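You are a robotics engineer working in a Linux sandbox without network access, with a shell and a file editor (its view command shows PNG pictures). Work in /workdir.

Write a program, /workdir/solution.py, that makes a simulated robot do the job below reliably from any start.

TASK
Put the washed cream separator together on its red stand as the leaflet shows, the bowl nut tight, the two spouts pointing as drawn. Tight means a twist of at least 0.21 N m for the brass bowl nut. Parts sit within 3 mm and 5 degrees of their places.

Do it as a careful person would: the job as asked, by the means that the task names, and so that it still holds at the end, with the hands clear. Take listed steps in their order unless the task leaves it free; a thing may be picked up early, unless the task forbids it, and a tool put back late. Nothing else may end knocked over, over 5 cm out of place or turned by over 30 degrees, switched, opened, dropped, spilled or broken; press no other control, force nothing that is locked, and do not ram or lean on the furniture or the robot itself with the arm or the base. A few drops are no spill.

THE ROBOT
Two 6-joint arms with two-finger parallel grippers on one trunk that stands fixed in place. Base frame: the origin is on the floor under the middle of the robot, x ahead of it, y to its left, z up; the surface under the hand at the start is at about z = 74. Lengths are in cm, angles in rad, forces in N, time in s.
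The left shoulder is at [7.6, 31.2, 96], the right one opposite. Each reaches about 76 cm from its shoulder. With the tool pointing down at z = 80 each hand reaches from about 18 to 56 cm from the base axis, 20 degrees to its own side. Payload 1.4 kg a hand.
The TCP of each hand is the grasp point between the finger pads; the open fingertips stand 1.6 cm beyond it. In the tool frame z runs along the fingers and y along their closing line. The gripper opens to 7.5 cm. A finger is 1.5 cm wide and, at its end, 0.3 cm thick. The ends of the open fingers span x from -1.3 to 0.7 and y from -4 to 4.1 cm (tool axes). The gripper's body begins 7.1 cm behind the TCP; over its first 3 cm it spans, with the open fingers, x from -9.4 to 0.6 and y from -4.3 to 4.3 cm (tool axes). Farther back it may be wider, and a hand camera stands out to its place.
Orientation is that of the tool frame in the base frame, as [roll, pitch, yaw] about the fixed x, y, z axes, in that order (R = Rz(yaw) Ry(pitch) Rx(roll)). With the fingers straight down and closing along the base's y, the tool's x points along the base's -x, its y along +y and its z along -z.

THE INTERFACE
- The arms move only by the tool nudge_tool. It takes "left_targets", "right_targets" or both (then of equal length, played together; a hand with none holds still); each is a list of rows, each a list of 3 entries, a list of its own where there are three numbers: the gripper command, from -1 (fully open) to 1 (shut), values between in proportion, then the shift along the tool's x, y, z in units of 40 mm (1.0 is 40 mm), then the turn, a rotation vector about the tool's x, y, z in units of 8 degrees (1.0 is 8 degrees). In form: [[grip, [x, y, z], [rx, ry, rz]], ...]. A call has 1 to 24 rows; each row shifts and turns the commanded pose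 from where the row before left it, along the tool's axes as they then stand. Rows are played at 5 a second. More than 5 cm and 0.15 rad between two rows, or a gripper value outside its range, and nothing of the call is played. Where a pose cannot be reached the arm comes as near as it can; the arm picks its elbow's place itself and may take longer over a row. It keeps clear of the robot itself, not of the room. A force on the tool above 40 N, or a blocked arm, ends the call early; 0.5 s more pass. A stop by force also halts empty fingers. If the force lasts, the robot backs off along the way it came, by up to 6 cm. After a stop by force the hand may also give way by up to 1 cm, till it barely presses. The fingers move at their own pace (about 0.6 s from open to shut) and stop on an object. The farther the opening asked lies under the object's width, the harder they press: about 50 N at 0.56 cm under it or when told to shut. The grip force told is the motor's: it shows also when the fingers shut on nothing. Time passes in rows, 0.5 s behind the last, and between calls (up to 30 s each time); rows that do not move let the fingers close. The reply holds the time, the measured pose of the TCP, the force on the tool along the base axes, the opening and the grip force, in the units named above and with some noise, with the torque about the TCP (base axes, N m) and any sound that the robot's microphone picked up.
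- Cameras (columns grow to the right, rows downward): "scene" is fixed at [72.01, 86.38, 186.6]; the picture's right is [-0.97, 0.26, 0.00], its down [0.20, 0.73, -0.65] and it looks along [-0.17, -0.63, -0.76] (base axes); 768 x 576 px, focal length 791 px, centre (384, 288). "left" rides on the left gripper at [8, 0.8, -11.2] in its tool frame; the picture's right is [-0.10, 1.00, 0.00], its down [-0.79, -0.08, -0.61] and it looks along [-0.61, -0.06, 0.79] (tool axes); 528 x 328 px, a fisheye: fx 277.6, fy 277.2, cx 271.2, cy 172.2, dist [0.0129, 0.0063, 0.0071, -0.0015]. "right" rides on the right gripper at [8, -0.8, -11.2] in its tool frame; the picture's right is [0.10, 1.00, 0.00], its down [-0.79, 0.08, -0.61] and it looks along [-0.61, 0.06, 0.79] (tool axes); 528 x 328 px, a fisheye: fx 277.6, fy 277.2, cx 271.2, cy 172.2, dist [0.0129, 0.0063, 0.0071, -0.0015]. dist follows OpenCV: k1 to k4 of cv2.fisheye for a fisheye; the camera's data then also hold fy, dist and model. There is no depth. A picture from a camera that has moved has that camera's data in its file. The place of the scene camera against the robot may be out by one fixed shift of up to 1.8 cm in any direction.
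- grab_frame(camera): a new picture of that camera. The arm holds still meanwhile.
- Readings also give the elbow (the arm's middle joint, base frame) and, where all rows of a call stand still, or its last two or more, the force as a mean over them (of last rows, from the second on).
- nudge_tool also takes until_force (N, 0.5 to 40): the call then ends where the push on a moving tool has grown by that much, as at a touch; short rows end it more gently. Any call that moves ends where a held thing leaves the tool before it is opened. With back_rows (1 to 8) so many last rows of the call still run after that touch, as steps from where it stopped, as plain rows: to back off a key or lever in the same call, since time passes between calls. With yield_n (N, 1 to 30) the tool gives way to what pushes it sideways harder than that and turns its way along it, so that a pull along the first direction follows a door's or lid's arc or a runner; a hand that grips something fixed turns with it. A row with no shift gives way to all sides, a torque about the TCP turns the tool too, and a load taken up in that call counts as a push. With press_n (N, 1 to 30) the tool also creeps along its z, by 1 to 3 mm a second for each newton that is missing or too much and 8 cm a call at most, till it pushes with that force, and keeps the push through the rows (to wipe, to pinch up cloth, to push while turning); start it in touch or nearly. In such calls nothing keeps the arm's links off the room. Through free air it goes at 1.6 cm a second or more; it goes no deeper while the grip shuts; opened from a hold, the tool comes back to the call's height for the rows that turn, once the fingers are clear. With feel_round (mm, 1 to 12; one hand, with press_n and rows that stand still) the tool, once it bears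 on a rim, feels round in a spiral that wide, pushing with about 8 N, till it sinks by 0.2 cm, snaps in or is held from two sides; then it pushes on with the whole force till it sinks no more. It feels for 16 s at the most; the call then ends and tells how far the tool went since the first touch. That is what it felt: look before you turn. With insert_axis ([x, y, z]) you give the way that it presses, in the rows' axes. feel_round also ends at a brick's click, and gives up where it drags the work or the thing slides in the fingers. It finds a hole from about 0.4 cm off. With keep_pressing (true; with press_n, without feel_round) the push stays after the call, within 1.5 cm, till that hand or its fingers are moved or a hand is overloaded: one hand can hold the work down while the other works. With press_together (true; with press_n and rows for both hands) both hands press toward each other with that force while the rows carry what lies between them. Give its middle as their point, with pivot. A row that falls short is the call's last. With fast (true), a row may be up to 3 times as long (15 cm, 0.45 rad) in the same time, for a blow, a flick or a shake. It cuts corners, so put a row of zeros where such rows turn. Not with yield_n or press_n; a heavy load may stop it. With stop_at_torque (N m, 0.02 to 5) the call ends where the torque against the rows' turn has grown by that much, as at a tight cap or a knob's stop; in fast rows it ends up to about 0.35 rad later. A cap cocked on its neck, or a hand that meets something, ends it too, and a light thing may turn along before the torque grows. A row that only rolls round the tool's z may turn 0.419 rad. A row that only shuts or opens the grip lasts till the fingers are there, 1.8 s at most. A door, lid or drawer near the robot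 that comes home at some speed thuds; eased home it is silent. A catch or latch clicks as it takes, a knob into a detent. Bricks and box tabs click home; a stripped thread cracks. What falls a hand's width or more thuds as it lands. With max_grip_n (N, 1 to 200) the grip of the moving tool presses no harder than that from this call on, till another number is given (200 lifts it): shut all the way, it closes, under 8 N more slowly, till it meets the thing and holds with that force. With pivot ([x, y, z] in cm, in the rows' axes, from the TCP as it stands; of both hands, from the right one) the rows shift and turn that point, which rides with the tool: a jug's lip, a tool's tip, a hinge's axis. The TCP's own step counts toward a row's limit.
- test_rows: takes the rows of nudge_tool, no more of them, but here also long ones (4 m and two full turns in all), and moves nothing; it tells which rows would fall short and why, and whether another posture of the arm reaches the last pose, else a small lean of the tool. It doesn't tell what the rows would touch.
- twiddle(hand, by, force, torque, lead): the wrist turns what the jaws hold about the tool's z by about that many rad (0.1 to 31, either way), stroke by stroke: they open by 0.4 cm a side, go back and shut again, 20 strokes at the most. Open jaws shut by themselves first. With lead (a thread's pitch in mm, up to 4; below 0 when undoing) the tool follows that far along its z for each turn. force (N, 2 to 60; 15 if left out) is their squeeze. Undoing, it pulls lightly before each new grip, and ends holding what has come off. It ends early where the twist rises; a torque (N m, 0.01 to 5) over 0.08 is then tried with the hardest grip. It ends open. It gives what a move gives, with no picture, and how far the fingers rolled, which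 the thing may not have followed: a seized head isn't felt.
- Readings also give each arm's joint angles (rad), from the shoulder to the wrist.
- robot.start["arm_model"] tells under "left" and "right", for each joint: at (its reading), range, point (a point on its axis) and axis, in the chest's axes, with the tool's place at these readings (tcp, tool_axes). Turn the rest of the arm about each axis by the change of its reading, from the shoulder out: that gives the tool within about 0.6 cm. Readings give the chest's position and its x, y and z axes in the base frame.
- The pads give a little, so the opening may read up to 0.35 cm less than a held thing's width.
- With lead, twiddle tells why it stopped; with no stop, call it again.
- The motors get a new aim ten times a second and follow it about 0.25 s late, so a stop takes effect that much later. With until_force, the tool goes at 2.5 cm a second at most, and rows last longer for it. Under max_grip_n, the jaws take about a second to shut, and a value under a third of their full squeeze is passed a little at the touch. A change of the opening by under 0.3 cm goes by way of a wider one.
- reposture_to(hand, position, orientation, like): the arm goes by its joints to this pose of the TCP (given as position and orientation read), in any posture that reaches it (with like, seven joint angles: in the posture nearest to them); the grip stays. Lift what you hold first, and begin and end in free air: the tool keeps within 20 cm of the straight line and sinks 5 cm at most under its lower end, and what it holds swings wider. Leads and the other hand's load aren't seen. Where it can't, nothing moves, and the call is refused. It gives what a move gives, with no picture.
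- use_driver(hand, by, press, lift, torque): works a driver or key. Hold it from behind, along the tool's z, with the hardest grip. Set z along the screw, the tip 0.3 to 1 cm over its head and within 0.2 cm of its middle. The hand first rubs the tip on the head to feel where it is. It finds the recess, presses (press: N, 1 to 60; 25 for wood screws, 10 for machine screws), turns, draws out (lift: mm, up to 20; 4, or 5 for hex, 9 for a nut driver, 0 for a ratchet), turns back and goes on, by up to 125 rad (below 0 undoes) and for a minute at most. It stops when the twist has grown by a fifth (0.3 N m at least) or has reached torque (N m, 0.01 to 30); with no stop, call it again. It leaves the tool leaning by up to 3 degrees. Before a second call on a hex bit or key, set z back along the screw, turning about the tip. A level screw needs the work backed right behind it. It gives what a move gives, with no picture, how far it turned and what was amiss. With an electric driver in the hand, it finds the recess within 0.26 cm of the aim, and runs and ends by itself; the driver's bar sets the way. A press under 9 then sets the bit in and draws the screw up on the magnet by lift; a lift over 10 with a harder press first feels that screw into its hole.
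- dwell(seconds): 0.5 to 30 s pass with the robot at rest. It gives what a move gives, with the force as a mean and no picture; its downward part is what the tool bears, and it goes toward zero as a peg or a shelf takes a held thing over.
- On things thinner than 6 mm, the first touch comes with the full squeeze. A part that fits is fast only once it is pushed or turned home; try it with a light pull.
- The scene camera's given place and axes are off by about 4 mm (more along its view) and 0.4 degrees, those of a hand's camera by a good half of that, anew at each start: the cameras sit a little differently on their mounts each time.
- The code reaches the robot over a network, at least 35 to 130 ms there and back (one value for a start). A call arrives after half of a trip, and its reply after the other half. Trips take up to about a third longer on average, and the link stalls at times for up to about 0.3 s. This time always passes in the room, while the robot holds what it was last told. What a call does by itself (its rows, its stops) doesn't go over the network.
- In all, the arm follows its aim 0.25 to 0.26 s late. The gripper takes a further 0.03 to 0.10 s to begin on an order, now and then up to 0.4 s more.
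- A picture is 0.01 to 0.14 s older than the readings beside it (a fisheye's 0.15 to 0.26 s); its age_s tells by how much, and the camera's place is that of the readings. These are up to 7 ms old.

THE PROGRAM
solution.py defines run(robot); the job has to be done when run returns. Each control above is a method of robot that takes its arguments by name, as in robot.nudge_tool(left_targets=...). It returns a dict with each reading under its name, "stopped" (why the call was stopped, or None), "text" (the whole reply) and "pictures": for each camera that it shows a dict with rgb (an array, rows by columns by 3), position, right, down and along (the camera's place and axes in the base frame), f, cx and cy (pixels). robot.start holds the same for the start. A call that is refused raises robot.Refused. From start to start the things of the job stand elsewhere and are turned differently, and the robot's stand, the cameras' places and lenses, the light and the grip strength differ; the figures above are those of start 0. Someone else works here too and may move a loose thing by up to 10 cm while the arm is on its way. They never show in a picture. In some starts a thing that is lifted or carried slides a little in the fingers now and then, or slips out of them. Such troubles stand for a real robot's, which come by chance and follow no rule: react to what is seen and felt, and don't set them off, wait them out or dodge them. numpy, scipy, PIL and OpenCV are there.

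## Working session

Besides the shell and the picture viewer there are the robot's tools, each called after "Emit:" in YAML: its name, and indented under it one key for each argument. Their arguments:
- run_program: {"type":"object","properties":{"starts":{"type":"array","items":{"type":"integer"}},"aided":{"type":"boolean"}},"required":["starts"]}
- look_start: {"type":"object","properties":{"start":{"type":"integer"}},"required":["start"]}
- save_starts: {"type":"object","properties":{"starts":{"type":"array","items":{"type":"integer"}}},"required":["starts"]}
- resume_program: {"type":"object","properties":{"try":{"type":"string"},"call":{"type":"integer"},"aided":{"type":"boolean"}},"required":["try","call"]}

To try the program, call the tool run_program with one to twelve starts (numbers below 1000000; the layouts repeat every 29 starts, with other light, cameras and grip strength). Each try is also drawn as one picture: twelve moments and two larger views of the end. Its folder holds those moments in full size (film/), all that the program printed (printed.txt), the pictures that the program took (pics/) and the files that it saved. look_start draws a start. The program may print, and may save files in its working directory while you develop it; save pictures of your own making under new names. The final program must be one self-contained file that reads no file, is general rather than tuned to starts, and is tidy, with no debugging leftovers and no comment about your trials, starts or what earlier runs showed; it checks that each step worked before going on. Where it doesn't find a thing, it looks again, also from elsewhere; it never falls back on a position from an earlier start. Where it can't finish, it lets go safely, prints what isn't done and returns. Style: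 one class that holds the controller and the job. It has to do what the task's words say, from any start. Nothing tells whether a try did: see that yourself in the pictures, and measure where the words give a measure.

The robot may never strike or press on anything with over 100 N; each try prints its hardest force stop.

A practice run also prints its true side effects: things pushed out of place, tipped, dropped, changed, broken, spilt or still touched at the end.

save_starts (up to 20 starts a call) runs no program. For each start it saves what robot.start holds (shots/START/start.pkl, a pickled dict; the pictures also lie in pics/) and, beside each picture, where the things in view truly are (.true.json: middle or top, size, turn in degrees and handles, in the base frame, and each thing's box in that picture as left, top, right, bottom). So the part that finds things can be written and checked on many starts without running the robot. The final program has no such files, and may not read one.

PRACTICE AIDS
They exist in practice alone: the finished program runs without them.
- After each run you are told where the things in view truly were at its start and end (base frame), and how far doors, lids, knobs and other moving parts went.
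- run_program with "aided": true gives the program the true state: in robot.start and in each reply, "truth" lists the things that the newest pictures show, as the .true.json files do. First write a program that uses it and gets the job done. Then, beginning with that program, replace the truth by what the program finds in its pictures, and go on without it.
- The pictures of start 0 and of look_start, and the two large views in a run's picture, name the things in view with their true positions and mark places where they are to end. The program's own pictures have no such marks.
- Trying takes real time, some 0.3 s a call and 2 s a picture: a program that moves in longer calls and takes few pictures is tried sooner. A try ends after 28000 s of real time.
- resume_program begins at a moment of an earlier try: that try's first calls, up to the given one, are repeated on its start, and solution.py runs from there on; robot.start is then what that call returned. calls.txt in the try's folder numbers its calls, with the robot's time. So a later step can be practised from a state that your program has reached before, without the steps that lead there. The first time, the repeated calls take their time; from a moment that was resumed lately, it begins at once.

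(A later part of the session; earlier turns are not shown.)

```bash
cd /workdir; cat src/d_find.py src/e_plan.py src/f_motion.py
```

```text
    # ------------------------------------------------------------ finding things

    def discover(self, view, kind, place):
        """Adds a thing that this view shows at this place; it shares the doubt about that camera."""
        self.locate(view)
        thing = self.add_thing(kind, place, (0.4, 0.4, 0.03))
        ray = place - view.pose[:3, 3]
        slopes = (np.outer(ray / ray[2], UP) - np.eye(3)) @ self.camera_slopes(view, place)[:3]
        slopes[:, thing.slot] = np.eye(3)
        self.spread[thing.slot] = slopes @ self.spread
        self.spread[:, thing.slot] = self.spread @ slopes.T
        return thing

    def agreement(self, views, source, kind, place):
        """How much all the views that show this place look like a thing of this kind standing there."""
        shape, total, weight = SHAPES[kind], 0.2, 0.5
        nearby = place + np.mgrid[-0.6:0.7:0.15, -0.6:0.7:0.15, :1].reshape(3, -1).T
        for view in views:
            if view is source or (any(view.found.values()) and any(source.found.values())):
                shown = 1 - self.hidden(view, place + surface_points(shape, 30) + 0.1 * UP, None).mean()
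                sharpness = view.focal[0] / np.linalg.norm(place - view.pose[:3, 3])
                share = np.clip(4 * shown - 2.4, 0, 1) * np.clip(sharpness / 2 - 1.4, 0, 1)
                if share > 0:
                    total += share * likeness(view, colour_map(view, LOOKS[kind].colour), shape, nearby).max()
                    weight += share
        return total / weight

    def is_free(self, kind, near, places):
        free = level_gap(places, places if near is None else near) < 16
        for other in self.standing():
            free &= level_gap(places, self.place(other)) > SHAPES[kind].radius + other.shape.radius - 0.6
        return free

    def missing(self, kind):
        return NEEDED[kind] - len(self.named(kind))

    def search(self, views, kinds=LOOKS, least=0.58, near=None):
        """Adds the missing things that these views show, anywhere or within reach of a shove from near."""
        finds = []
        for view in views:
            for other in views:
                self.locate(other)
            for kind in filter(self.missing, kinds):
                for foot in {LOOKS[kind].foot} if near is None else {LOOKS[kind].foot, 0}:
                    places = likely_places(view, kind, foot, partial(self.is_free, kind, near))
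                    finds += [(self.agreement(views, view, kind, find.place), kind, view, find.place)
                              for find in places[:2 * self.missing(kind) + 3] if find.merit > least]
            # Plain cases are settled at once; doubtful ones wait for all the views.
            sure = least if view is views[-1] else 0.76
            for merit, kind, source, place in sorted(finds, key=lambda find: -find[0]):
                if merit > sure and self.missing(kind) and self.is_free(kind, near, place):
                    thing = self.discover(source, kind, place)
                    for other in sorted(views, key=lambda other: other is not source):
                        self.examine(other, [thing])

    def note_bare_table(self, view):
        pixels = project(view, SPOTS)
        green = sample(colour_map(view, "table"), pixels[None])[0] > 0.5
        self.bare_table |= green & ~self.behind_arms(view, SPOTS)

    def look_round(self, lookouts):
        """Pictures from each hand, at these swings from the stand's direction, tilts and stand-offs."""
        views = []
        for hand in HANDS:
            stands = [self.place(stand) for stand in self.named("stand")] or [np.array([48.0, 0, TABLE])]
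            way = stands[0] - arm_base(hand)
            for swing, tilt, standoff in lookouts:
                swing = max(azimuth(way) * SIDE[hand] + swing * DEG, -65 * DEG)
                goal = self.around(hand, swing, np.clip(np.hypot(*way[:2]) - standoff, 27, 45), 101, tilt * DEG)
                if self.risk(hand, goal[None], 7.5)[0] < 0.9:
                    self.travel(hand, goal, rest=3)
                    views.append(self.look(hand))
            self.park(hand)
        return views

    def survey(self):
        """Finds the stand and the parts."""
        views = [self.take_view("scene", self.robot.start["pictures"]["scene"])]
        for hand in HANDS:
            self.park(hand)
        views.append(self.look("scene"))
        self.search(views, ["stand"])
        self.search(views, ["chamber", "yellow spout", "float"], least=0.7)
        views += self.look_round(LOOKOUTS[0])
        self.search(views)
        for view in views:
            self.note_bare_table(view)

    def find_again(self, view, thing):
        """Searches for a thing that this view missed, and for any neighbours that went with it."""
        views, near = [view, self.look("scene")], self.place(thing).copy()
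        for other in self.standing():
            sightings = [seen(each, other) for each in views]
            if other is thing or (False in sightings and True not in sightings and not other.fitted):
                self.forget(other)
        self.search(views, near=near)

    def loose(self, kind):
        """The things of this kind that are still to be fitted; looks from elsewhere until there is one."""
        for lookouts in (None, *LOOKOUTS):
            if lookouts:
                self.search(self.look_round(lookouts) + [self.look("scene")], least=0.5)
            things = [thing for thing in self.named(kind) if not thing.fitted]
            if things:
                return things
        raise Unfinished(f"the {kind} is nowhere to be seen")

    # ------------------------------------------------------------ planning

    def gaps(self, points, but=None):
        """How far points are from the table, the things on it and their rests."""
        gaps = points[..., 2] - TABLE
        standing = [thing for thing in self.standing() if thing is not but]
        solids = [(thing.shape, self.thing_pose(thing)) for thing in standing]
        solids += [(shape, pose(place)) for shape, place in self.all_rests()]
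        for shape, frame in solids:
            middle = transform(frame, shape.height / 2 * UP)[0]
            near = ((points - middle) ** 2).sum(-1) < (np.hypot(shape.radius, shape.height / 2) + 7) ** 2
            gaps[near] = np.minimum(gaps[near], gap_to(shape, transform(inverse(frame), points[near])))
        for thing in standing:
            if thing.kind in PIPES:
                axis, radius = PIPES[thing.kind]
                gaps = np.minimum(gaps, distances(points, transform(self.thing_pose(thing), axis)).min(-1) - radius)
        return gaps

    def risk(self, hand, tools, opening, carrying=False, alone=False):
        """How close each pose comes to the arm's limits or to an obstacle: 0 is well clear, 1 just passable."""
        joints, spare = self.joints(hand, tools, rounds=4)
        margin = np.minimum(joints - JOINT_LOW, JOINT_HIGH - joints).min(-1)
        risk = np.max([closeness(margin, 0.05, 0.3), closeness(joints[..., 2], 0.33, 0.8),
                       closeness(spare, 0.4, 3)], 0)
        reachable = risk < 2
        tools, arm, other = tools[reachable], self.arms[hand], OTHER[hand]
        centres, radii, is_finger = arm_spheres(hand, tools, opening)
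        least, ample = np.where(is_finger, 0.03, 0.5), np.where(is_finger, 0.4, 2.0)
        if carrying is not False:
            least, ample = least + 0.4, ample + 2.5
        if carrying:
            load = transform(tools @ self.hold(hand), outer_points(arm.held.kind))
            centres = np.concatenate([centres, load], -2)
            radii, least, ample = (np.pad(v, (0, load.shape[-2]), constant_values=fill)
                                   for v, fill in ((radii, 0.2), (least, 0.4), (ample, 3)))
        outside = np.linalg.norm(np.maximum(np.maximum(PLATFORM[0] - centres, centres - PLATFORM[1]), 0), axis=-1)
        own_root = level_gap(transform(tools, np.array([8, 0, -11.6]))[..., 0, :], arm_base(hand))
        terms = [closeness(self.gaps(centres) - radii, least, ample).max(-1, initial=0),
                 closeness(outside - radii, 0, 2).max(-1, initial=0), closeness(own_root, 9, 13), risk[reachable]]
        if not alone:
            terms.append(crowding(centres, radii, arm_spheres(other, self.tool(other), self.width(other))))
        risk[reachable] = np.max(terms, 0)
        return risk

    def target(self, step, spot=None):
        """Where a step's part is to go: onto its carrier, or for the time being onto a spot of the table."""
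        stand = self.named("stand")[0]
        target = Record(**vars(step), carrier=self.named(step.onto)[0], spot=spot,
                        yaw=None if step.turn is None else stand.yaw + step.turn)
        if spot is not None:
            target.carrier, target.gates, target.seat, target.drop = None, (1.0,), 0.0, max(0.1, step.drop)
        target.heights = TABLE + np.array([target.seat + target.drop, target.gates[0] + 2])
        return target

    def centre(self, target):
        return self.place(target.carrier) if target.carrier else target.spot

    def station_cost(self, hand, centre, heights, turns, grips, opening):
        """What it costs to have a part at these heights over centre, for each of its turns and each grip."""
        places = np.array([(*centre[:2], height) for height in heights])
        tools = pose(places[:, None, None], spin(turns[:, None] * UP)[:, None]) @ grips
        risk = self.risk(hand, tools, opening, alone=True).max(0)
        askew = wrap(bearing_of(tools[0]) - azimuth(centre - arm_base(hand)))
        return penalty(risk) + 0.08 * askew ** 2

    def plan(self, thing, target):
        """The best hand and grip with which to take a thing to a target, and which way the hand then points."""
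        place, best = self.place(thing), Record(cost=np.inf)
        turn = 0.0 if target.yaw is None else target.yaw - thing.yaw
        left_to_turn = np.abs(wrap(BEARINGS - BEARINGS[:, None]))[..., None] * (target.yaw is not None)
        for short in (0.0, 1.0, 2.0, 3.0):
            for hand, way in product(HANDS, GRIPS[thing.kind]):
                if short > way.wall / 2.5 + 0.1 or level_gap(place, arm_base(hand)) > 82:
                    continue
                grips = grip_poses(way)
                taking = self.station_cost(hand, place, place[2] + np.array([0, lift_for(thing, way)]), BEARINGS,
                                           grip_poses(way, short), way.opening)
                putting = self.station_cost(hand, self.centre(target), target.heights, BEARINGS + turn, grips,
                                            way.opening)
                tilts = np.resize(TILTS, len(grips))
                costs = (taking[:, None] + putting + 0.4 * (tilts - 30 * DEG) ** 2 + 0.5 * short + way.dislike
                         + 0.5 * (left_to_turn > 0.01) + 0.6 * left_to_turn)
                bearing, _, index = np.unravel_index(costs.argmin(), costs.shape)
                if costs.min() < best.cost:
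                    best = Record(cost=costs.min(), hand=hand, thing=thing, way=way, bearing=BEARINGS[bearing],
                                  approach=grip_poses(way, short)[index], grip=grips[index])
            if best.cost < 2:
                break
        return best

    def best_yaw(self, hand, target):
        """The yaw at which the part, as it lies in the fingers, is best put down, and what that costs."""
        arm = self.arms[hand]
        offsets = np.arange(-180, 180, 5) * DEG
        costs = self.station_cost(hand, self.centre(target), target.heights, offsets + (target.yaw or 0),
                                  inverse(self.hold(hand))[None], arm.way.opening)[:, 0]
        wishes = (target.yaw is not None) * (0.8 * (np.abs(offsets) > 0.01) + 0.6 * np.abs(offsets))
        best = np.argmin(costs + wishes)
        return offsets[best] + (target.yaw or 0), costs[best]

    def plan_turning(self, base, nut):
        """The best way for one hand to steady the bowl by its flange while the other turns the nut in strokes."""
        best, way, turns = Record(cost=np.inf), GRIPS["nut"][0], spin(BEARINGS[:, None] * UP)[:, None]
        grips = grip_poses(way)[::2]
        for short, hand in product((0.0, 0.7, 1.4, 2.1), HANDS):
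            if best.cost < 3 + short and hand == HANDS[0]:
                break
            holds = pose(self.place(base), turns) @ grip_poses(FLANGE_GRIP, short)[-2:]
            holding = self.risk(OTHER[hand], np.array([holds, holds @ pose(-5 * UP)]), 7.5, alone=True).max(0)
            tools = pose(np.r_[self.place(base)[:2], TABLE + NUT_HOME], turns) @ grips
            turning = self.risk(hand, np.array([tools, raised(tools, 3)]), way.opening, alone=True).max(0)
            centres, radii, _ = arm_spheres(hand, tools[turning < 1.2], way.opening)
            for hold, risk in zip(holds[holding < 1.5], holding[holding < 1.5]):
                if penalty(risk) + 1.5 * short > best.cost:
                    continue
                risks = turning.copy()
                near = crowding(centres, radii, arm_spheres(OTHER[hand], hold, 7.5))
                risks[turning < 1.2] = np.maximum(turning[turning < 1.2], near)
                for steps in range(2, 13):
                    worst = np.max([np.roll(risks, k, 0) for k in range(steps + 1)], 0)
                    costs = penalty(risk) + 1.5 * short + 2 * penalty(worst) + 12 / steps
                    start, index = np.unravel_index(costs.argmin(), costs.shape)
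                    if costs.min() < best.cost:
                        best = Record(cost=costs.min(), hand=hand, hold=pose(-self.place(base)) @ hold,
                                      grip=grips[index], start=BEARINGS[start], stroke=BEARINGS[steps])
        return best

    def route(self, hand, start, goal):
        """The legs of the safest short way between two poses, and its highest risk."""
        base, top = arm_base(hand), max(start[2, 3], goal[2, 3])

        def drawn_in(end, height, back):
            out = (end[:3, 3] - base) * [1, 1, 0]
            back = np.clip(np.linalg.norm(out) - 30, 0, back)
            return pose((height - end[2, 3]) * UP - back * unit(out)) @ end

        routes = []
        for rise, back, upright in product((0, 3, 6, 10, 15), (0, 5, 12, 25, 99), (False, True)):
            first, last = drawn_in(start, top + rise, back), drawn_in(goal, top + rise, back)
            over_start, over_goal = (drawn_in(end, top + rise if upright else end[2, 3], 0) for end in (start, goal))
            middle = sweep(hand, first, last) if back == 99 else line(first, last)
            legs = [line(start, over_start), line(over_start, first), middle, line(last, over_goal), line(over_goal, goal)]
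            routes.append([leg for leg in legs if leg_length(leg) > 0.01] or [middle])
        best = Record(cost=np.inf)
        for legs in sorted(routes, key=lambda legs: sum(map(leg_length, legs))):
            lengths = np.array([leg_length(leg) for leg in legs])
            if 0.05 * lengths.sum() > best.cost:
                break
            risks = self.risk(hand, np.array(legs), self.width(hand), carrying=self.arms[hand].held and True)
            cost = lengths @ (0.05 + penalty(risks).mean(1))
            if cost < best.cost:
                best = Record(cost=cost, legs=legs, risk=risks.max())
        return best

    # ------------------------------------------------------------ moving

    def play(self, hand, rows, **guards):
        """Plays rows; True if all of them ran."""
        arm = self.arms[hand]
        for first in range(0, len(rows), 24):
            self.readings = self.robot.nudge_tool(**{hand + "_targets": rows[first:first + 24]}, **guards)
            short = any(words in self.readings["text"] for words in ("out of reach", "would meet"))
            if self.readings["stopped"] or short:
                arm.aim, arm.lead = self.reading(hand), np.zeros(6)
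                return False
        return True

    def move(self, hand, *legs, pace=3.0, rest=1, lead="none", **guards):
        """Takes the tool along these legs at pace cm a row; a single pose is reached in a straight line.

        The soft arm trails its command. lead says how far the command is to stay ahead of it:
        "none", "same" as in the last move, or "now" for as far as it is at present.
        """
        arm = self.arms[hand]
        start, rows = self.tool(hand, arm.aim), []
        if lead != "same":
            arm.lead = step_between(self.tool(hand), start) * (lead == "now")
        for leg in legs:
            path = line(start, stepped(leg, arm.lead)) if leg.ndim == 2 else stepped(leg, arm.lead)
            steps = step_between(path[:-1], path[1:])
            offsets = joints_for(hand, path)[0] - self.joints(hand, path)[0]
            # The arm's error follows a change of posture slowly, so such a change gets more rows.
            effort = np.max([np.abs(np.diff(offsets, axis=0)).max(1) / 0.016,
                             np.linalg.norm(steps[:, :3], axis=1) / pace,
                             np.linalg.norm(steps[:, 3:], axis=1) / 0.12 + 1e-4], 0)
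            effort = np.r_[0, np.cumsum(effort)]
            marks = np.interp(np.linspace(0, effort[-1], int(effort[-1] + 2))[1:], effort, np.arange(len(path)))
            index = np.minimum(marks.astype(int), len(steps) - 1)
            poses = stepped(path[index], (marks - index)[:, None] * steps[index])
            for aim in arm_chain(hand, self.joints(hand, poses)[0])[0]:
                row = step_between(np.eye(4), inverse(arm.aim) @ aim)
                parts = int(max(np.linalg.norm(row[:3]) / 4.8, np.linalg.norm(row[3:]) / 0.145)) + 1
                for aim in stepped(arm.aim, np.linspace(0, 1, parts + 1)[1:, None] * step_between(arm.aim, aim)):
                    row = step_between(np.eye(4), inverse(arm.aim) @ aim)
                    rows.append([arm.grip, (row[:3] / 4).tolist(), (row[3:] / (8 * DEG)).tolist()])
                    arm.aim = aim
            start = path[-1]
        return self.play(hand, rows + [[arm.grip, [0, 0, 0], [0, 0, 0]]] * rest, **guards)

    def miss(self, hand, goal):
        return step_between(self.tool(hand), goal)

    def settle(self, hand, goal, tolerance=0.07, rounds=4):
        """Corrects the tool's pose until it is this close to the goal."""
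        for _ in range(rounds):
            if np.linalg.norm(self.miss(hand, goal) * [1, 1, 0.5, 4, 4, 2]) < tolerance:
                return
            self.move(hand, goal, pace=0.5, lead="now")

    def travel(self, hand, goal, rest=2):
        """Takes the tool round all known obstacles to the goal."""
        route = self.route(hand, self.tool(hand, self.arms[hand].aim), goal)
        if not self.move(hand, *route.legs, rest=rest):
            raise Mishap(f"the {hand} arm stopped on its way")

    def open_to(self, hand, width):
        self.arms[hand].grip = float(np.clip(1 - width / 3.75, -1, 1))
        self.play(hand, [[self.arms[hand].grip, [0, 0, 0], [0, 0, 0]]])

    def shut(self, hand, force):
        self.arms[hand].grip = 1.0
        self.play(hand, [[1.0, [0, 0, 0], [0, 0, 0]]] * 2, max_grip_n=force)

    def around(self, hand, swing, reach, height, tilt):
        """A tool pose in the arm's own plane; swing counts outward from straight ahead."""
        place = arm_base(hand) * [1, 1, 0] + reach * heading(swing * SIDE[hand]) + height * UP
        return pose(place, tool_axes(swing * SIDE[hand], tilt))

    def park(self, hand):
        goal = self.around(hand, 65 * DEG, 26, 100, 8 * DEG)
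        if np.linalg.norm(self.miss(hand, goal)[:3]) > 4:
            self.arms[hand].grip = -1.0
            self.travel(hand, goal)
```

```bash
cd /workdir; cat src/g_job.py; cd dev; for f in exp.py lib.py mk.py k2.py k3.py k4.py ov.py s6.py s8.py s9.py s4.py; do echo "#### $f"; cat $f; done
```

```text
    # ------------------------------------------------------------ picking up and putting down

    def pick(self, plan):
        """Takes a part as planned and lifts it clear."""
        hand, thing, way, arm = plan.hand, plan.thing, plan.way, self.arms[plan.hand]
        clear, yaw = thing.shape.height - way.floor, thing.yaw

        def grasp(height=0.0):
            return pose(self.place(thing) + height * UP, spin(plan.bearing * UP)) @ plan.approach

        self.park(OTHER[hand])
        arm.grip = 1 - way.opening / 3.75
        for _ in range(3):
            self.travel(hand, grasp(clear + 2), rest=3)
            view = self.look(hand)
            if not seen(view, thing):
                self.find_again(view, thing)
                raise Mishap(f"the {thing.kind} is not where it was")
            if abs(wrap(thing.yaw - yaw)) > 8 * DEG:
                raise Mishap(f"the {thing.kind} points another way than it seemed")
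            if np.linalg.norm(self.miss(hand, grasp(clear + 2))[:3]) < 1.2:
                break
        self.move(hand, grasp(clear + 0.4), pace=0.8, lead="now")
        self.settle(hand, grasp(clear + 0.4), tolerance=0.15)
        if not self.move(hand, grasp(), pace=0.6, lead="now", until_force=16):
            self.move(hand, grasp(clear + 2), pace=1)
            raise Mishap(f"the hand met something on its way to the {thing.kind}")
        self.settle(hand, grasp(), tolerance=0.12, rounds=2)
        self.shut(hand, way.force)
        if abs(self.width(hand) - way.width) > 0.5:
            self.open_to(hand, way.opening)
            self.move(hand, grasp(clear + 2), pace=1)
            raise Mishap(f"the fingers missed the {thing.kind}")
        lift = lift_for(thing, way) if thing.resting else 2.5
        if thing.resting:
            self.rests.append((RESTS[thing.kind], np.r_[self.place(thing)[:2], TABLE]))
        arm.held, arm.way, thing.resting, thing.fitted = thing, way, False, False
        arm.grasp = inverse(plan.grip) @ pose(axes=spin((thing.yaw - plan.bearing) * UP))
        self.fade(hand, SLIDE, 0, SLIDE_SPREAD)
        thing.yaw_doubt += 8 * DEG
        self.move(hand, raised(self.tool(hand), lift), pace=0.8, rest=3, lead="now")
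        self.check_hold(hand)

    def check_hold(self, hand):
        """Measures how the part lies in the fingers; large parts fill the hand's view, so also from afar."""
        view, arm = self.look(hand), self.arms[hand]
        if not seen(view, arm.held) or self.width(hand) < arm.way.width - 1:
            raise Mishap(f"the {arm.held.kind} is not in the fingers")
        if arm.way.wall:
            self.look("scene")

    def lower(self, hand, target, aside):
        """Lowers the held part onto its target, passing each narrow place with care; True if it got there."""
        arm = self.arms[hand]
        yaw, floor = self.best_yaw(hand, target)[0], target.seat + target.drop

        def goal(height):
            place = np.r_[self.centre(target)[:2] + aside, TABLE + height]
            return pose(place, spin(yaw * UP)) @ inverse(self.hold(hand))

        self.travel(hand, goal(target.gates[0] + 2), rest=3)
        self.check_hold(hand)
        for gate in target.gates:
            self.move(hand, goal(gate + 0.5), pace=0.5, rest=3, lead="now", until_force=18)
            if gate == target.gates[0]:
                self.check_hold(hand)
            self.settle(hand, goal(gate + 0.35))
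        if self.move(hand, goal(floor + 0.3), pace=0.4, lead="now", until_force=18):
            self.move(hand, goal(floor - 0.1), pace=0.3, rest=3, lead="now", until_force=18)
        self.check_hold(hand)
        frame = self.thing_pose(arm.held)
        return frame[2, 3] < TABLE + floor + 0.3 and lean(frame) < 8 * DEG

    def put(self, hand, target):
        """Brings the held part to its target and lets go; where it is caught, it tries a little to each side."""
        for aside in ((0, 0), (0, 0), (0.15, 0), (-0.15, 0), (0, 0.15), (0, -0.15)):
            if self.lower(hand, target, aside):
                return self.let_go(hand, target)
            rise = TABLE + target.gates[0] + 2 - self.thing_pose(self.arms[hand].held)[2, 3]
            self.move(hand, raised(self.tool(hand), rise), pace=0.8)
        raise Mishap(f"the {self.arms[hand].held.kind} does not go in")

    def let_go(self, hand, target):
        arm = self.arms[hand]
        thing, frame = arm.held, self.thing_pose(arm.held)
        self.open_to(hand, arm.way.opening)
        arm.held, thing.yaw, thing.yaw_doubt = None, azimuth(frame[:3, 0]), thing.yaw_doubt + 2 * DEG
        self.set_place(thing, [*self.centre(target)[:2], TABLE + target.seat], (0.1, 0.1, 0.3), target.carrier)
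        thing.fitted = target.carrier is not None
        top = max(TABLE + target.gates[0], self.place(thing)[2] + thing.shape.height)
        self.move(hand, raised(self.tool(hand), top + 1.5 - frame[2, 3] - arm.way.floor), pace=1, rest=3, lead="now")
        return self.look(hand)

    # ------------------------------------------------------------ the bowl nut

    def steady_bowl(self, hand, base, hold):
        """Grips the bowl by the flange of its base, so that it cannot spin on the stand."""
        def grasp(back=0.0):
            return pose(self.place(base)) @ hold @ pose(-back * UP)

        self.arms[hand].grip = -1.0
        self.travel(hand, grasp(6), rest=3)
        self.look(hand)
        self.move(hand, grasp(3.5), pace=0.8, rest=3, lead="now")
        self.look(hand)
        self.settle(hand, grasp(3.5), tolerance=0.1)
        self.move(hand, grasp(), pace=0.6, lead="now", until_force=18)
        self.settle(hand, grasp(), tolerance=0.15, rounds=2)
        self.shut(hand, FLANGE_GRIP.force)

    def tighten(self):
        """Screws the nut down stroke by stroke until it takes the twist."""
        base, nut, way = self.named("base")[0], self.named("nut")[0], GRIPS["nut"][0]
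        plan = self.plan_turning(base, nut)
        hand, arm = plan.hand, self.arms[plan.hand]

        def on_nut(turns, height=0.0):
            place = np.r_[self.place(base)[:2], self.place(nut)[2] + height]
            return pose(place, spin(np.multiply.outer(plan.start - turns, UP))) @ plan.grip

        self.park(hand)
        self.steady_bowl(OTHER[hand], base, plan.hold)
        arm.grip = 1 - way.opening / 3.75
        self.travel(hand, on_nut(0, 3), rest=3)
        self.look(hand)
        self.move(hand, on_nut(0), pace=0.6, lead="now", until_force=18)
        for _ in range(int(14 * np.pi / plan.stroke)):
            self.settle(hand, on_nut(0), tolerance=0.12, rounds=2)
            self.shut(hand, way.force)
            free = self.move(hand, on_nut(np.linspace(0, plan.stroke, 13), -0.25), rest=2, stop_at_torque=NUT_TWIST)
            self.open_to(hand, way.opening)
            self.move(hand, on_nut(np.linspace(wrap(plan.start - bearing_of(self.tool(hand))), 0, 13)), rest=3)
            self.spread[nut.slot, nut.slot] += np.diag([0.03, 0.03, 0.1]) ** 2
            self.look(hand)
            if not free:
                break

    # ------------------------------------------------------------ the job

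    def fit(self, step):
        """Carries out one step of the leaflet."""
        for _ in range(4):
            try:
                target = self.target(step)
                things = sorted(self.loose(step.kind), key=lambda t: min(level_gap(self.place(t), arm_base(h)) for h in HANDS))
                plan = self.plan(things[0], target)
                self.pick(plan)
                self.put(plan.hand, target)
                return
            except Mishap as mishap:
                print(mishap)
                if any(arm.held for arm in self.arms.values()):
                    break
        raise Unfinished(step.kind)

#### exp.py

import pickle, time, base64, os, sys, traceback
np.set_printoptions(suppress=True,linewidth=220,precision=2)
NAMES={'bowl base':'base','black sealing ring':'ring','disc holder':'holder','bowl hood':'hood','white milk spout':'white spout','yellow cream spout':'yellow spout','blue float chamber':'chamber','orange float':'float','milk tank':'tank','brass bowl nut':'nut','black tank stopper':'plug'}
def truth_list(T):
    out=[]
    for t in (T['things'] if isinstance(T,dict) else T):
        p=np.array(t['centre'][:2]+t['foot_top_z'][:1]); a=np.radians(t['yaw'])
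        if 'spout' in t['name']: p-=2.85*heading(a)
        out.append((NAMES.get(t['name'],t['name']),p,a,t))
    return out
TR=open('trace.txt','w',buffering=1)
def T(*a): print(*a,file=TR)
def f2(v,n=2): return '('+' '.join(f'{x:.{n}f}' for x in np.ravel(v))+')'
class Rec:
    def __init__(s,r): s.r=r; s.start=r.start; s.log=[('start',{},r.start,None)]; s.Refused=r.Refused; s.A=None; s.n0=0; s.truth=[]
    def __getattr__(s,n):
        def f(**k):
            snap=s.A.snap() if n=='grab_frame' and s.A else None
            r=getattr(s.r,n)(**k); s.log.append((n,k,r,snap))
            if n=='grab_frame': s.truth=truth_list(r.get('truth',[]))
            return r
        return f
def _slim(o):
    return Record(**{k:v for k,v in vars(o).items() if k!='shape'})
class P_(pickle.Pickler):
    def persistent_id(s,o):
        if isinstance(o,Record) and hasattr(o,'gaps'):
            for k,v in SHAPES.items():
                if v is o: return ('S',k)
            for k,v in RESTS.items():
                if v is o: return ('R',k)
class U_(pickle.Unpickler):
    def persistent_load(s,i): return (SHAPES if i[0]=='S' else RESTS)[i[1]]
def unsnap(b,robot=None,cls=None):
    import io; cls=cls or Exp; A=cls.__new__(cls); A.__dict__.update(U_(io.BytesIO(b)).load()); A.robot=robot; return A
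class Exp(Assembler):
    def snap(s):
        import io; b=io.BytesIO(); P_(b).dump({k:v for k,v in s.__dict__.items() if k not in('robot','readings')}|{'readings':{k:v for k,v in s.readings.items() if k!='pictures'}}); return b.getvalue()
    def n(s): return s.robot.n0+len(s.robot.log)-1
    def ckpt(s,tag): open(f'ck_{tag}_{s.n()}.pkl','wb').write(s.snap()); T('CK',tag,s.n())
    def true_of(s,t):
        p=s.thing_pose(t)[:3,3]; c=[x for x in s.robot.truth if x[0]==t.kind]
        return min(c,key=lambda x:np.linalg.norm(x[1]-p)) if c else None
    def versus(s,t):
        F=s.thing_pose(t); x=s.true_of(t); o=f'{t.kind}{f2(F[:3,3])}'
        if lean(F)>.001: o+=f' lean{lean(F)/DEG:.1f}'
        if t.kind in('stand',*PIPES): o+=f' yaw{azimuth(F[:3,0])/DEG:.1f}±{t.yaw_doubt/DEG:.1f}'
        if x: o+=f' TRUE{f2(x[1]-F[:3,3])} tilt{x[3]["tilt"]}'+(f' yaw{x[3]["yaw"]}' if t.kind in (*PIPES,'nut') else '')
        if t.kind=='nut': o+=''.join(f' base{f2(b[1],1)} t{b[3]["tilt"]} y{b[3]["yaw"]}' for b in s.robot.truth if b[0]=='base')
        return o
    def note(s,h): 
        r=s.readings; return f"F{f2(r[h+'_wrist_force'],0)} Tz{r[h+'_ft_torque'][2]}/{r[OTHER[h]+'_ft_torque'][2]} w{r[h+'_width']} g{r[h+'_grip_force']} "+' '.join(l[:130] for l in r['text'].split('\n') if not l.startswith(('left_','right_','chest','time','left j','right j','stops so','truth','left j','right j')))
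    def move(s,h,*legs,**k):
        ok=super().move(h,*legs,**k); g=legs[-1] if legs[-1].ndim==2 else legs[-1][-1]; e=s.miss(h,g)
        T(s.n(),' ',h[0],sys._getframe(1).f_code.co_name,f2(g[:3,3],1),'miss',f2(e[:3]),f2(e[3:]/DEG,1),s.note(h)); return ok
    def shut(s,h,f): super().shut(h,f); T(s.n(),' ',h[0],'shut',s.note(h))
    def open_to(s,h,w): super().open_to(h,w); T(s.n(),' ',h[0],'open',s.note(h))
    def route(s,h,a,b):
        t=time.time(); r=super().route(h,a,b); T('    route risk %.2f legs %d top %.0f %.1fs'%(r.risk,len(r.legs),max(l[:,2,3].max() for l in r.legs),time.time()-t)); return r
    def plan(s,t,target):
        t0=time.time(); p=super().plan(t,target)
        if p.cost<1e9: T('PLAN',t.kind,p.hand,'cost %.2f tilt %.0f askew %.0f floor %.1f'%(p.cost,np.arccos(-p.grip[2,2])/DEG,wrap(p.bearing-azimuth(s.place(t)-arm_base(p.hand)))/DEG,p.way.floor),f2(p.approach[:3,3],1),'%.1fs'%(time.time()-t0))
        return p
    def plan_turning(s,b,n):
        t0=time.time(); p=super().plan_turning(b,n); az=lambda h:azimuth(s.place(b)-arm_base(h)); s.focus=n
        T('TURNPLAN cost %.1f turner %s tilt %.0f from %.0f by %.0f | hold tilt %.0f askew %.0f back %.1f'%(p.cost,p.hand,np.arccos(-p.grip[2,2])/DEG,wrap(p.start-az(p.hand))/DEG,p.stroke/DEG,np.arccos(-p.hold[2,2])/DEG,wrap(bearing_of(p.hold)-az(OTHER[p.hand]))/DEG,np.hypot(*p.hold[:2,3])),'%.1fs'%(time.time()-t0)); return p
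    def pick(s,p): s.focus=p.thing; super().pick(p)
    def look(s,c):
        t0=time.time(); v=super().look(c); sc=lambda t:('%.2f'%v.fits[t.slot.start].score if v.fits.get(t.slot.start) else '-')
        f=getattr(s,'focus',None)
        T(s.n(),'LOOK',c,'ok',sum(x is True for x in v.found.values()),'lost',[t.kind+sc(t) for t in s.things if seen(v,t) is False],*([seen(v,f),sc(f),s.versus(f)] if f else []))
        return v
def run(robot):
    R=Rec(robot)
    if CK:
        A=unsnap(base64.b64decode(CK),R); R.n0=CKN; A.readings=robot.start
    else: A=Exp(R)
    R.A=A; t0=time.time()
    try: job(A)
    except Exception: e=traceback.format_exc(); T(e); print(e[-400:])
    finally: pickle.dump(R.log,open('log.pkl','wb')); print('calls',A.n(),'real %.0f'%(time.time()-t0),'cpu %.0f'%time.process_time())
#### lib.py
import pickle,json,glob,sys,time,os
sys.path.insert(0,'/workdir/dev')
from mont import mont
_s=''.join(open(f).read() for f in sorted(glob.glob('/workdir/src/[a-m]_*.py')))+open('/workdir/dev/exp.py').read().replace("open('trace.txt','w',buffering=1)","sys.stdout")
open('/workdir/v/all.py','w').write(_s)
exec(compile(_s,'/workdir/v/all.py','exec'))
def shot_truth(s):
    out=[]
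    for f in glob.glob(f'/workdir/shots/{s}/pics/*.true.json'):
        for t in truth_list(json.load(open(f))['things']):
            if not any(o[0]==t[0] and np.linalg.norm(o[1]-t[1])<1 for o in out): out.append(t[:3])
    return out
def overlay(A,view,sc=2,gam=.7,things=None):
    im=cv2.resize((255*(view.rgb[...,::-1]/255.)**gam).astype(np.uint8),None,fx=sc,fy=sc,interpolation=cv2.INTER_CUBIC)
    for t in things or A.things:
        P,_=A.tracer(view,t)(A.thing_pose(t))
        for u in np.round((project(view,P)+.5)*sc-.5).astype(int): im[u[1],u[0]]=(255,0,255)
    return im
def rundir(run): return glob.glob(f'/workdir/runs/{run}' if '_' in run else f'/workdir/runs/{run}*')[0]
_L={}
def getlog(run):
    if run not in _L: _L[run]=pickle.load(open(rundir(run)+'/log.pkl','rb'))
    return _L[run]
class Fake:
    n0=0; log=[0]; truth=[]
    def __init__(s,r): s.r=r; s.truth=truth_list(r.get('truth',[]))
    def grab_frame(s,camera): return s.r
def at_view(run,i,cls=None):
    n,k,r,snap=getlog(run)[i]; return unsnap(snap,Fake(r),cls or Assembler),k['camera']
def replay_views(run):
    for i,(n,k,r,snap) in enumerate(getlog(run)):
        if n=='grab_frame' and snap: yield (i,*at_view(run,i))
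def bright(im,g=.6): return (255*(im[...,::-1]/255.)**g).astype(np.uint8)
#### mk.py
import sys,glob,base64
s=''.join(open(f).read() for f in sorted(glob.glob('/workdir/src/[a-m]_*.py')))+open('/workdir/dev/exp.py').read()+open(sys.argv[1]).read()
if len(sys.argv)>2:
    f=glob.glob(sys.argv[2])[0]; n=int(f[:-4].split('_')[-1]); print(f,'call',n); s+=f"\nCK={base64.b64encode(open(f,'rb').read())!r}\nCKN={n}\n"
else: s+="\nCK=None\n"
open('/workdir/solution.py','w').write(s); compile(s,'s','exec')
#### k2.py
def job(A):
    A.survey(); A.ckpt('survey')
    for step in LEAFLET[12:]:
        A.fit(step); t=A.focus; A.ckpt(step.kind[:5]); print(A.versus(t))
    A.park('left'); A.park('right'); A.look('scene')
#### k3.py
def spin_test(A,h,base,tag):
    arm=A.arms[h]; P=A.place(base).copy(); b=azimuth(P-arm_base(h))
    G=lambda z,a=0:pose(P+z*UP,tool_axes(b+a,0))
    arm.grip=1-4/3.75; A.travel(h,G(12.5,.6),rest=3); A.look(h); P=A.place(base).copy(); A.move(h,G(10.6,.6),lead='now'); A.settle(h,G(10.6,.6)); A.move(h,G(8.0,.6),pace=.6,lead='now'); A.shut(h,200)
    for k,press in enumerate((1,10,20,29)):
        out=[]
        for sgn in (1,-1):
            for j in range(3):
                A.play(h,[[1.,[0,0,0],[0,0,sgn*.6]]]*4,press_n=press); r=A.readings
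                out.append('%.2f/%.0f'%(r[h+'_ft_torque'][2],r[h+'_wrist_force'][2]))
        v=A.look(h); print(tag,press,*out,A.versus(base)[-22:],A.true_of(base)[3]['yaw'])
    arm.aim=A.reading(h); A.move(h,A.tool(h)); A.open_to(h,4); A.move(h,G(13,.6))
def job(A):
    A.survey(); A.ckpt('survey')
    base=A.named('base')[0]; stand=A.named('stand')[0]
    if level_gap(A.place(stand),arm_base('right'))<42:
        A.focus=base
        if level_gap(A.place(base),arm_base('right'))<50: spin_test(A,'right',base,'table')
        A.fit(LEAFLET[0]); spin_test(A,'right',base,'pin'); return
    for k,step in enumerate(LEAFLET[:12]):
        A.fit(step); t=A.focus; A.ckpt(str(k)); print(A.versus(t))
#### k4.py
def job(A):
    A.survey(); A.ckpt('survey')
    for k in (0,1,10,11):
        A.fit(LEAFLET[k]); t=A.focus; A.ckpt(str(k)); print(A.versus(t))
    A.tighten(); print(A.versus(A.focus))
#### ov.py
from lib import *
# ov.py run cols scale call...   (overlay after look; negative call = raw)
ims=[]
for i in map(int,sys.argv[4:]):
    A,c=at_view(sys.argv[1],abs(i)); v=A.look(c); sc=float(sys.argv[3])
    im=overlay(A,v,sc) if i>0 else cv2.resize(bright(v.rgb,.7),None,fx=sc,fy=sc,interpolation=cv2.INTER_CUBIC)
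    cv2.putText(im,str(abs(i)),(4,16),0,.6,(0,255,255),1); ims.append(im)
mont(ims,'/workdir/v/a.jpg',int(sys.argv[2]))
#### s6.py
from lib import *
# profile refinement: s6.py kind run...
def collect(kind,runs,far=36):
    out=[]
    for run in runs:
        for i,A,c in replay_views(run):
            if c=='scene': continue
            ts=[t for t in A.named(kind) if np.linalg.norm(A.thing_pose(t)[:3,3]-A.tool(c)[:3,3])<far-10]
            if not ts: continue
            v=A.look(c)
            for t in ts:
                f=v.fits.get(t.slot.start)
                if seen(v,t) and f and f.points>150 and f.score>.3 and np.linalg.norm(f.pose[:3,3]-v.pose[:3,3])<far: out.append([A,v,t,f.pose,run,i])
    return out
def refine(kind,data,prof,fixed=(),rounds=5,prior=.05):
    p0=np.array(prof,float); p=p0.copy(); n=len(p)
    for it in range(rounds):
        sh=turned(*p); H=np.eye(2*n)/prior**2; g=(p0-p).ravel()/prior**2; st=np.zeros((n,2,2)); sc=[]
        for k in range(n):
            if p0[k,0]==0: H[2*k,2*k]+=1e9
            if p0[k,1]==0: H[2*k+1,2*k+1]+=1e9
        for k in fixed: H[k,k]+=1e9
        for d in data:
            A,v,t,F=d[:4]; t.shape=sh
            f=fit_outline(v,A.tracer(v,t),F,np.diag(np.r_[[.05]*3,[.5*DEG]*3]**2))
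            if not f: continue
            d[3]=F=f.pose; sc.append(f.score)
            P,D=A.tracer(v,t)(F); px,nm,flow,sl=body_flow(v,P,D,F[:3,3]); dist,cl=nearest_edges(v,px,nm,4 if it<3 else 2.5)
            L=transform(inverse(F),P); rz=np.c_[np.hypot(L[:,0],L[:,1]),L[:,2]]
            s=np.clip(((rz[:,None]-p)*sh.sides).sum(-1)/((sh.sides**2).sum(-1)+1e-9),0,1); e=np.linalg.norm(rz[:,None]-p-s[...,None]*sh.sides,axis=-1); k=e.argmin(1); s=s[np.arange(len(k)),k]
            dr=(sl[:,:3]*(unit(L*[1,1,0])@F[:3,:3].T)).sum(1); dz=sl[:,:3]@F[:3,2]
            J=np.zeros((len(k),n,2)); ar=np.arange(len(k)); J[ar,k]+=(1-s)[:,None]*np.c_[dr,dz]; J[ar,(k+1)%n]+=s[:,None]*np.c_[dr,dz]; J=J.reshape(len(k),-1)
            w=cl/(1+(dist/1.2)**2)/(.15+len(k)/400)
            Hpp=sl.T@(sl*w[:,None])+np.diag(1/np.r_[[.3]*3,[2*DEG]*3]**2); Hps=sl.T@(J*w[:,None]); X=np.linalg.solve(Hpp,np.c_[Hps,sl.T@(w*dist)])
            H+=J.T@(J*w[:,None])-Hps.T@X[:,:-1]; g+=J.T@(w*dist)-Hps.T@X[:,-1]
            es=edge_strength(v,px,nm)*np.exp(-.5*(dist/.8)**2); isrim=(s<1e-4)|(s>1-1e-4); kk=np.where(s>1-1e-4,(k+1)%n,k)
            np.add.at(st,(kk,np.where(isrim,0,1)),np.c_[es,np.ones(len(k))])
        dp=np.linalg.solve(H,g).reshape(n,2); p+=dp; print(it,'score %.3f'%np.mean(sc),len(sc),'step %.3f'%np.abs(dp).max())
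    sd=np.sqrt(np.diag(np.linalg.inv(H))).reshape(n,2)
    for k in range(n): print(k,p0[k],'->',p[k],'±',np.round(sd[k],2),'rim %.2f/%d'%(st[k,0,0]/max(1,st[k,0,1]),st[k,0,1]),'side %.2f/%d'%(st[k,1,0]/max(1,st[k,1,1]),st[k,1,1]))
    return p
if __name__=='__main__':
    kind=sys.argv[1]; data=collect(kind,sys.argv[2:]); refine(kind,data,SHAPES[kind].profile,fixed=(2,))
#### s8.py
from lib import *
# truth-built assemblers for all layouts
class R0:
    def __init__(s,st): s.start=st
for s in range(29):
    st=pickle.load(open(f'../shots/{s}/start.pkl','rb')); A=Assembler(R0(st))
    v=A.take_view('scene',st['pictures']['scene']); A.search([v],['stand']); 
    if not A.named('stand'): A.search([v],['stand'],least=.3); print('weak',end=' ')
    if not A.named('stand'): print(s,'no stand'); continue
    stand=A.named('stand')[0]; tr=shot_truth(s)
    for k,p,a in tr:
        t=A.add_thing(k,p,(.02,.02,.02)); t.yaw=a; t.yaw_doubt=.01
    A.examine(v,A.things); A.search([v],['nut','plug'],least=.45)
    A.state[:78]=0
    print(s,f2(A.place(stand)[:2],0),[round(float(level_gap(A.place(stand),arm_base(h)))) for h in HANDS],round(stand.yaw/DEG),round(stand.yaw_doubt/DEG),[(k,f2(A.place(t)[:2],0)) for k in('nut','plug') for t in A.named(k)])
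    A.__class__=Exp; A.readings=dict(A.readings); open(f'../v/T_{s}.pkl','wb').write(A.snap())
#### s9.py
from lib import *
def load_T(s):
    A=unsnap(open(f'../v/T_{s}.pkl','rb').read(),Fake({}),Assembler)
    for h in HANDS:
        T=A.around(h,65*DEG,26,100,8*DEG); A.readings[h+'_position']=T[:3,3]; A.readings[h+'_orientation']=Rotation.from_matrix(T[:3,:3]).as_euler('xyz')
    st=A.named('stand')[0]; A.state[st.slot][2]=TABLE
    if st.yaw_doubt>1 or s==24: st.yaw=(135 if s in (0,18,26) else 180)*DEG
    for k,p in (('nut',(25,0,74)),('plug',(*A.place(st)[:2]+(-7,12),75.7))):
        if not A.named(k): A.add_thing(k,np.array(p,float),(.1,.1,.1))
    return A
def virtual(A,t,step):
    target=A.target(step)
    if t.resting: A.rests.append((RESTS[t.kind],np.r_[A.place(t)[:2],TABLE]))
    t.resting=False; t.fitted=True; A.state[t.slot]=[*A.centre(target)[:2],TABLE+step.seat]; t.yaw=target.yaw or 0
if __name__=='__main__':
  for s in map(int,sys.argv[1:]):
    A=load_T(s)
    for step in LEAFLET[:12]: virtual(A,[t for t in A.named(step.kind) if not t.fitted][0],step)
    t0=time.time(); b=A.named('base')[0]; p=A.plan_turning(b,A.named('nut')[0])
    if p.cost>1e9: print(s,'none'); continue
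    az=lambda h:azimuth(A.place(b)-arm_base(h))
    print(s,'cost %.1f turner %s tilt %.0f from %.0f by %.0f | hold tilt %.0f askew %.0f back %.1f'%(p.cost,p.hand,np.arccos(-p.grip[2,2])/DEG,wrap(p.start-az(p.hand))/DEG,p.stroke/DEG,np.arccos(-p.hold[2,2])/DEG,wrap(bearing_of(p.hold)-az(OTHER[p.hand]))/DEG,np.hypot(*p.hold[:2,3])),'%.1fs'%(time.time()-t0))
#### s4.py
from lib import *
for run in sys.argv[1:]:
    A=unsnap(open(f'../v/A_{run}.pkl','rb').read(),Fake({}),Assembler)
    s=int(run.split('start')[1])
    for k,p,a in shot_truth(s):
        if k in PIPES: A.named(k)[0].yaw=a
    for h in HANDS:
        T=A.around(h,65*DEG,26,100,8*DEG); A.readings[h+'_position']=T[:3,3]; A.readings[h+'_orientation']=Rotation.from_matrix(T[:3,:3]).as_euler('xyz')
    o=[]; t0=time.time()
    for step in LEAFLET:
        t=min([t for t in A.named(step.kind) if not t.fitted],key=lambda t:min(level_gap(A.place(t),arm_base(h)) for h in HANDS))
        target=A.target(step); p=A.plan(t,target)
        if p.cost>.8: o.append('%s %s %.1f t%.0f a%.0f s%.0f'%(t.kind,p.hand[0],p.cost,np.arccos(-p.grip[2,2])/DEG,wrap(p.bearing-azimuth(A.place(t)-arm_base(p.hand)))/DEG,p.grip[0,3]-p.approach[0,3]))
        if t.resting: A.rests.append((RESTS[t.kind],np.r_[A.place(t)[:2],TABLE]))
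        t.resting=False; t.fitted=True; A.state[t.slot]=[*A.centre(target)[:2],TABLE+step.seat]; t.yaw=target.yaw or 0
    st=A.place(A.named('stand')[0])
    print(s,'stand',[round(float(level_gap(st,arm_base(h)))) for h in HANDS],' | '.join(o),'%.0fs'%(time.time()-t0))
```

View /workdir/start0/pics/000_scene.png

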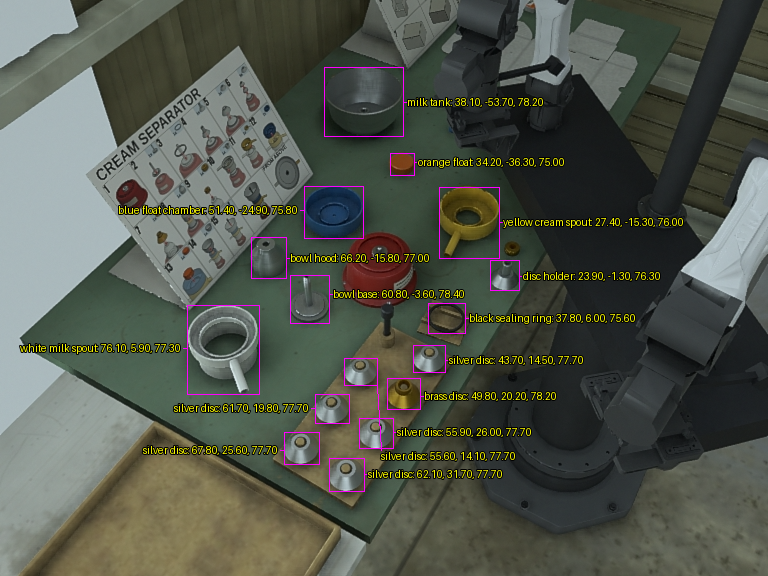

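```bash
cd /workdir; ls runs | tail -20; ls runs/023*18; grep -n -A45 "PLAN ring" runs/023*18/trace.txt | cut -c1-220
```

```text
020_start10
020_start12
020_start13
020_start17
020_start18
020_start20
020_start26
020_start6
020_start7
021_start3
021_start5
021_start7
022_start12
022_start26
022_start5
022_start7
023_start18
023_start26
023_start5
023_start6
calls.txt
ck_0_38.pkl
ck_1_72.pkl
ck_survey_21.pkl
film
film.png
log.pkl
pics
printed.txt
solution.py
trace.txt
53:PLAN ring right cost 0.39 tilt 45 askew 40 floor -0.1 (-1.1 0.0 1.4) 0.7s
54-    route risk 0.47 legs 3 top 96 2.8s
55-39   r travel (31.8 -30.7 79.4) miss (-0.02 0.06 -0.05) (0.2 -0.1 0.5) F(-0 -0 2) Tz-0.02/0.0 w7.46 g0.0 
56-40 LOOK right ok 7 lost ['yellow spout0.07', 'brass disc0.24'] True 0.36 ring(32.62 -29.80 75.42) TRUE(0.68 0.30 -0.02) tilt0
57-41   r pick (31.8 -30.5 77.8) miss (0.07 -0.02 0.04) (-0.0 -0.2 -0.1) F(-0 -1 2) Tz-0.02/0.01 w7.46 g0.1 
58-42   r pick (31.8 -30.5 76.9) miss (-0.05 0.02 -0.00) (0.0 0.1 -0.2) F(-1 -0 3) Tz-0.01/0.03 w7.46 g0.1 
59-43   r shut F(0 -0 0) Tz-0.01/-0.04 w6.43 g7.7 
60-44   r pick (31.9 -30.4 78.4) miss (0.02 -0.02 0.16) (-0.0 0.1 0.0) F(1 -1 -3) Tz0.04/0.04 w6.43 g7.8 
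61-45 LOOK right ok 9 lost ['yellow spout0.07'] True 0.58 ring(33.20 -29.07 74.36) lean21.5 TRUE(0.10 -0.43 2.44) tilt0
62-    route risk 1.50 legs 3 top 98 9.7s
63-46   r travel (39.4 -40.0 95.5) miss (0.04 -0.12 -0.11) (-0.2 0.0 -0.6) F(-0 0 2) Tz0.03/-0.03 w6.43 g7.9 
64-47 LOOK right ok 8 lost [] True 0.33 ring(42.11 -39.03 94.05) lean4.8 TRUE(-0.61 -0.07 -0.65) tilt22
65-48   r lower (40.0 -39.8 92.9) miss (-0.01 0.03 0.18) (0.1 0.1 0.5) F(-2 2 0) Tz0.02/0.02 w6.43 g7.9 
66-49 LOOK right ok 9 lost ['yellow spout0.11'] True 0.39 ring(42.18 -39.47 91.58) lean12.6 TRUE(-0.18 -0.03 -1.18) tilt18
67-50   r settle (40.2 -39.6 91.7) miss (-0.10 0.14 -0.09) (0.3 -0.4 0.2) F(1 -0 3) Tz0.0/0.0 w6.43 g7.8 
68-51   r settle (40.2 -39.6 91.7) miss (0.11 -0.04 0.15) (0.2 -0.3 -0.1) F(2 0 -0) Tz-0.02/0.02 w6.43 g7.5 
69-52   r settle (40.2 -39.6 91.7) miss (0.07 0.03 0.05) (-0.2 0.3 0.2) F(-0 0 1) Tz-0.01/0.01 w6.43 g7.8 
70-53   r settle (40.2 -39.6 91.7) miss (-0.07 0.03 -0.05) (-0.2 0.2 0.0) F(0 0 -2) Tz-0.04/0.01 w6.43 g8.0 
71-54   r lower (40.2 -39.6 84.2) miss (-0.06 -0.10 -0.07) (-0.3 0.0 -0.3) F(-1 0 3) Tz0.0/0.0 w6.43 g8.0 
72-55   r settle (40.2 -39.6 84.1) miss (-0.04 -0.11 -0.02) (-0.1 0.2 -0.2) F(0 -1 3) Tz0.03/0.0 w6.43 g7.7 
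73-56   r settle (40.2 -39.6 84.1) miss (0.01 0.04 -0.03) (0.0 0.1 0.0) F(-0 0 1) Tz-0.02/0.04 w6.43 g8.1 
74-57   r lower (40.2 -39.6 83.8) miss (-0.08 -0.07 -0.20) (0.1 0.2 -0.2) F(-2 1 4) Tz-0.02/0.0 w6.45 g8.1 
75-58   r lower (40.2 -39.6 83.4) miss (-0.20 0.02 -0.43) (0.5 1.2 -0.4) F(0 -0 5) Tz0.04/-0.01 w6.45 g8.2 
76-59 LOOK right ok 9 lost ['yellow spout0.09'] True 0.87 ring(43.01 -38.90 83.46) lean17.1 TRUE(-0.41 -0.10 -1.46) tilt17
77-60   r put (40.3 -39.6 92.9) miss (-0.08 -0.02 0.09) (0.0 -0.1 0.2) F(1 -1 -4) Tz-0.02/0.0 w6.43 g7.7 
78-    route risk 0.37 legs 2 top 94 0.5s
79-61   r travel (40.0 -38.6 93.7) miss (-0.13 -0.09 -0.04) (0.1 0.1 -0.5) F(-4 0 -1) Tz0.0/0.0 w6.43 g7.6 
80-62 LOOK right ok 5 lost ['hood0.27'] True 0.83 ring(43.54 -39.26 92.70) lean0.4 TRUE(-1.34 0.66 -0.20) tilt0
81-63   r lower (39.3 -38.1 92.2) miss (0.12 -0.00 0.14) (-0.2 -0.5 0.1) F(1 -0 2) Tz0.02/-0.03 w6.43 g8.2 
82-64 LOOK right ok 7 lost ['hood0.23'] True 0.85 ring(42.51 -39.06 90.85) lean0.4 TRUE(-1.41 0.76 -0.15) tilt1
83-65   r lower (39.1 -38.1 84.6) miss (-0.01 -0.07 0.03) (0.0 0.2 0.0) F(-1 -1 2) Tz0.06/-0.01 w6.43 g7.9 
84-66   r settle (39.1 -38.1 84.4) miss (0.02 -0.03 0.07) (0.0 -0.1 0.3) F(-2 0 1) Tz0.06/0.02 w6.43 g7.8 
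85-67   r lower (39.1 -38.1 84.2) miss (0.01 0.09 -0.05) (-0.1 -0.0 0.2) F(-1 1 1) Tz-0.06/0.0 w6.43 g8.3 
86-68   r lower (39.1 -38.1 83.8) miss (-0.15 0.06 -0.26) (0.1 0.5 -0.1) F(-1 1 4) Tz-0.04/0.02 w6.43 g7.7 
87-69 LOOK right ok 7 lost [] True 0.80 ring(42.61 -39.11 83.06) lean0.6 TRUE(-1.41 0.81 -0.06) tilt1
88-70   r open F(-1 -0 1) Tz0.01/0.04 w7.5 g0.1 
89-71   r let_go (39.2 -38.1 93.0) miss (0.00 0.10 0.10) (0.1 0.2 0.2) F(-0 0 -2) Tz-0.03/0.0 w7.5 g0.0 
90-72 LOOK right ok 5 lost ['holder0.20', 'hood0.26'] None - ring(42.49 -39.09 82.60) TRUE(-1.19 0.69 -1.40) tilt22
91-CK 1 72
92-PLAN hood right cost 0.01 tilt 40 askew -9 floor 0.8 (-0.8 0.0 2.3) 1.4s
93-    route risk 0.08 legs 3 top 93 0.9s
94-73   r travel (65.4 -41.2 83.6) miss (0.11 -0.12 -0.04) (0.2 -0.4 -0.1) F(-8 0 0) Tz-0.01/0.01 w7.5 g0.1 
95-74 LOOK right ok 2 lost ['base0.07'] True 0.42 hood(66.12 -41.54 74.02) TRUE(0.78 0.44 -0.02) tilt0
96-75   r pick (65.3 -41.3 82.0) miss (0.03 -0.05 0.27) (-0.1 -0.1 -0.1) F(4 -0 0) Tz0.03/0.03 w7.5 g0.1 
97-76   r pick (65.3 -41.3 76.4) miss (-0.12 0.01 -0.21) (-0.1 0.1 -0.1) F(-6 1 1) Tz0.01/-0.01 w7.5 g0.1 
98-77   r settle (65.3 -41.3 76.4) miss (-0.07 0.04 -0.03) (-0.1 0.2 -0.1) F(1 1 1) Tz-0.02/-0.02 w7.5 g0.1 
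```

```bash
cd /workdir/dev; python ov.py 023_start18 3 1.2 40 45 47 59 62 69 >/dev/null; echo done
```

```text
done
```

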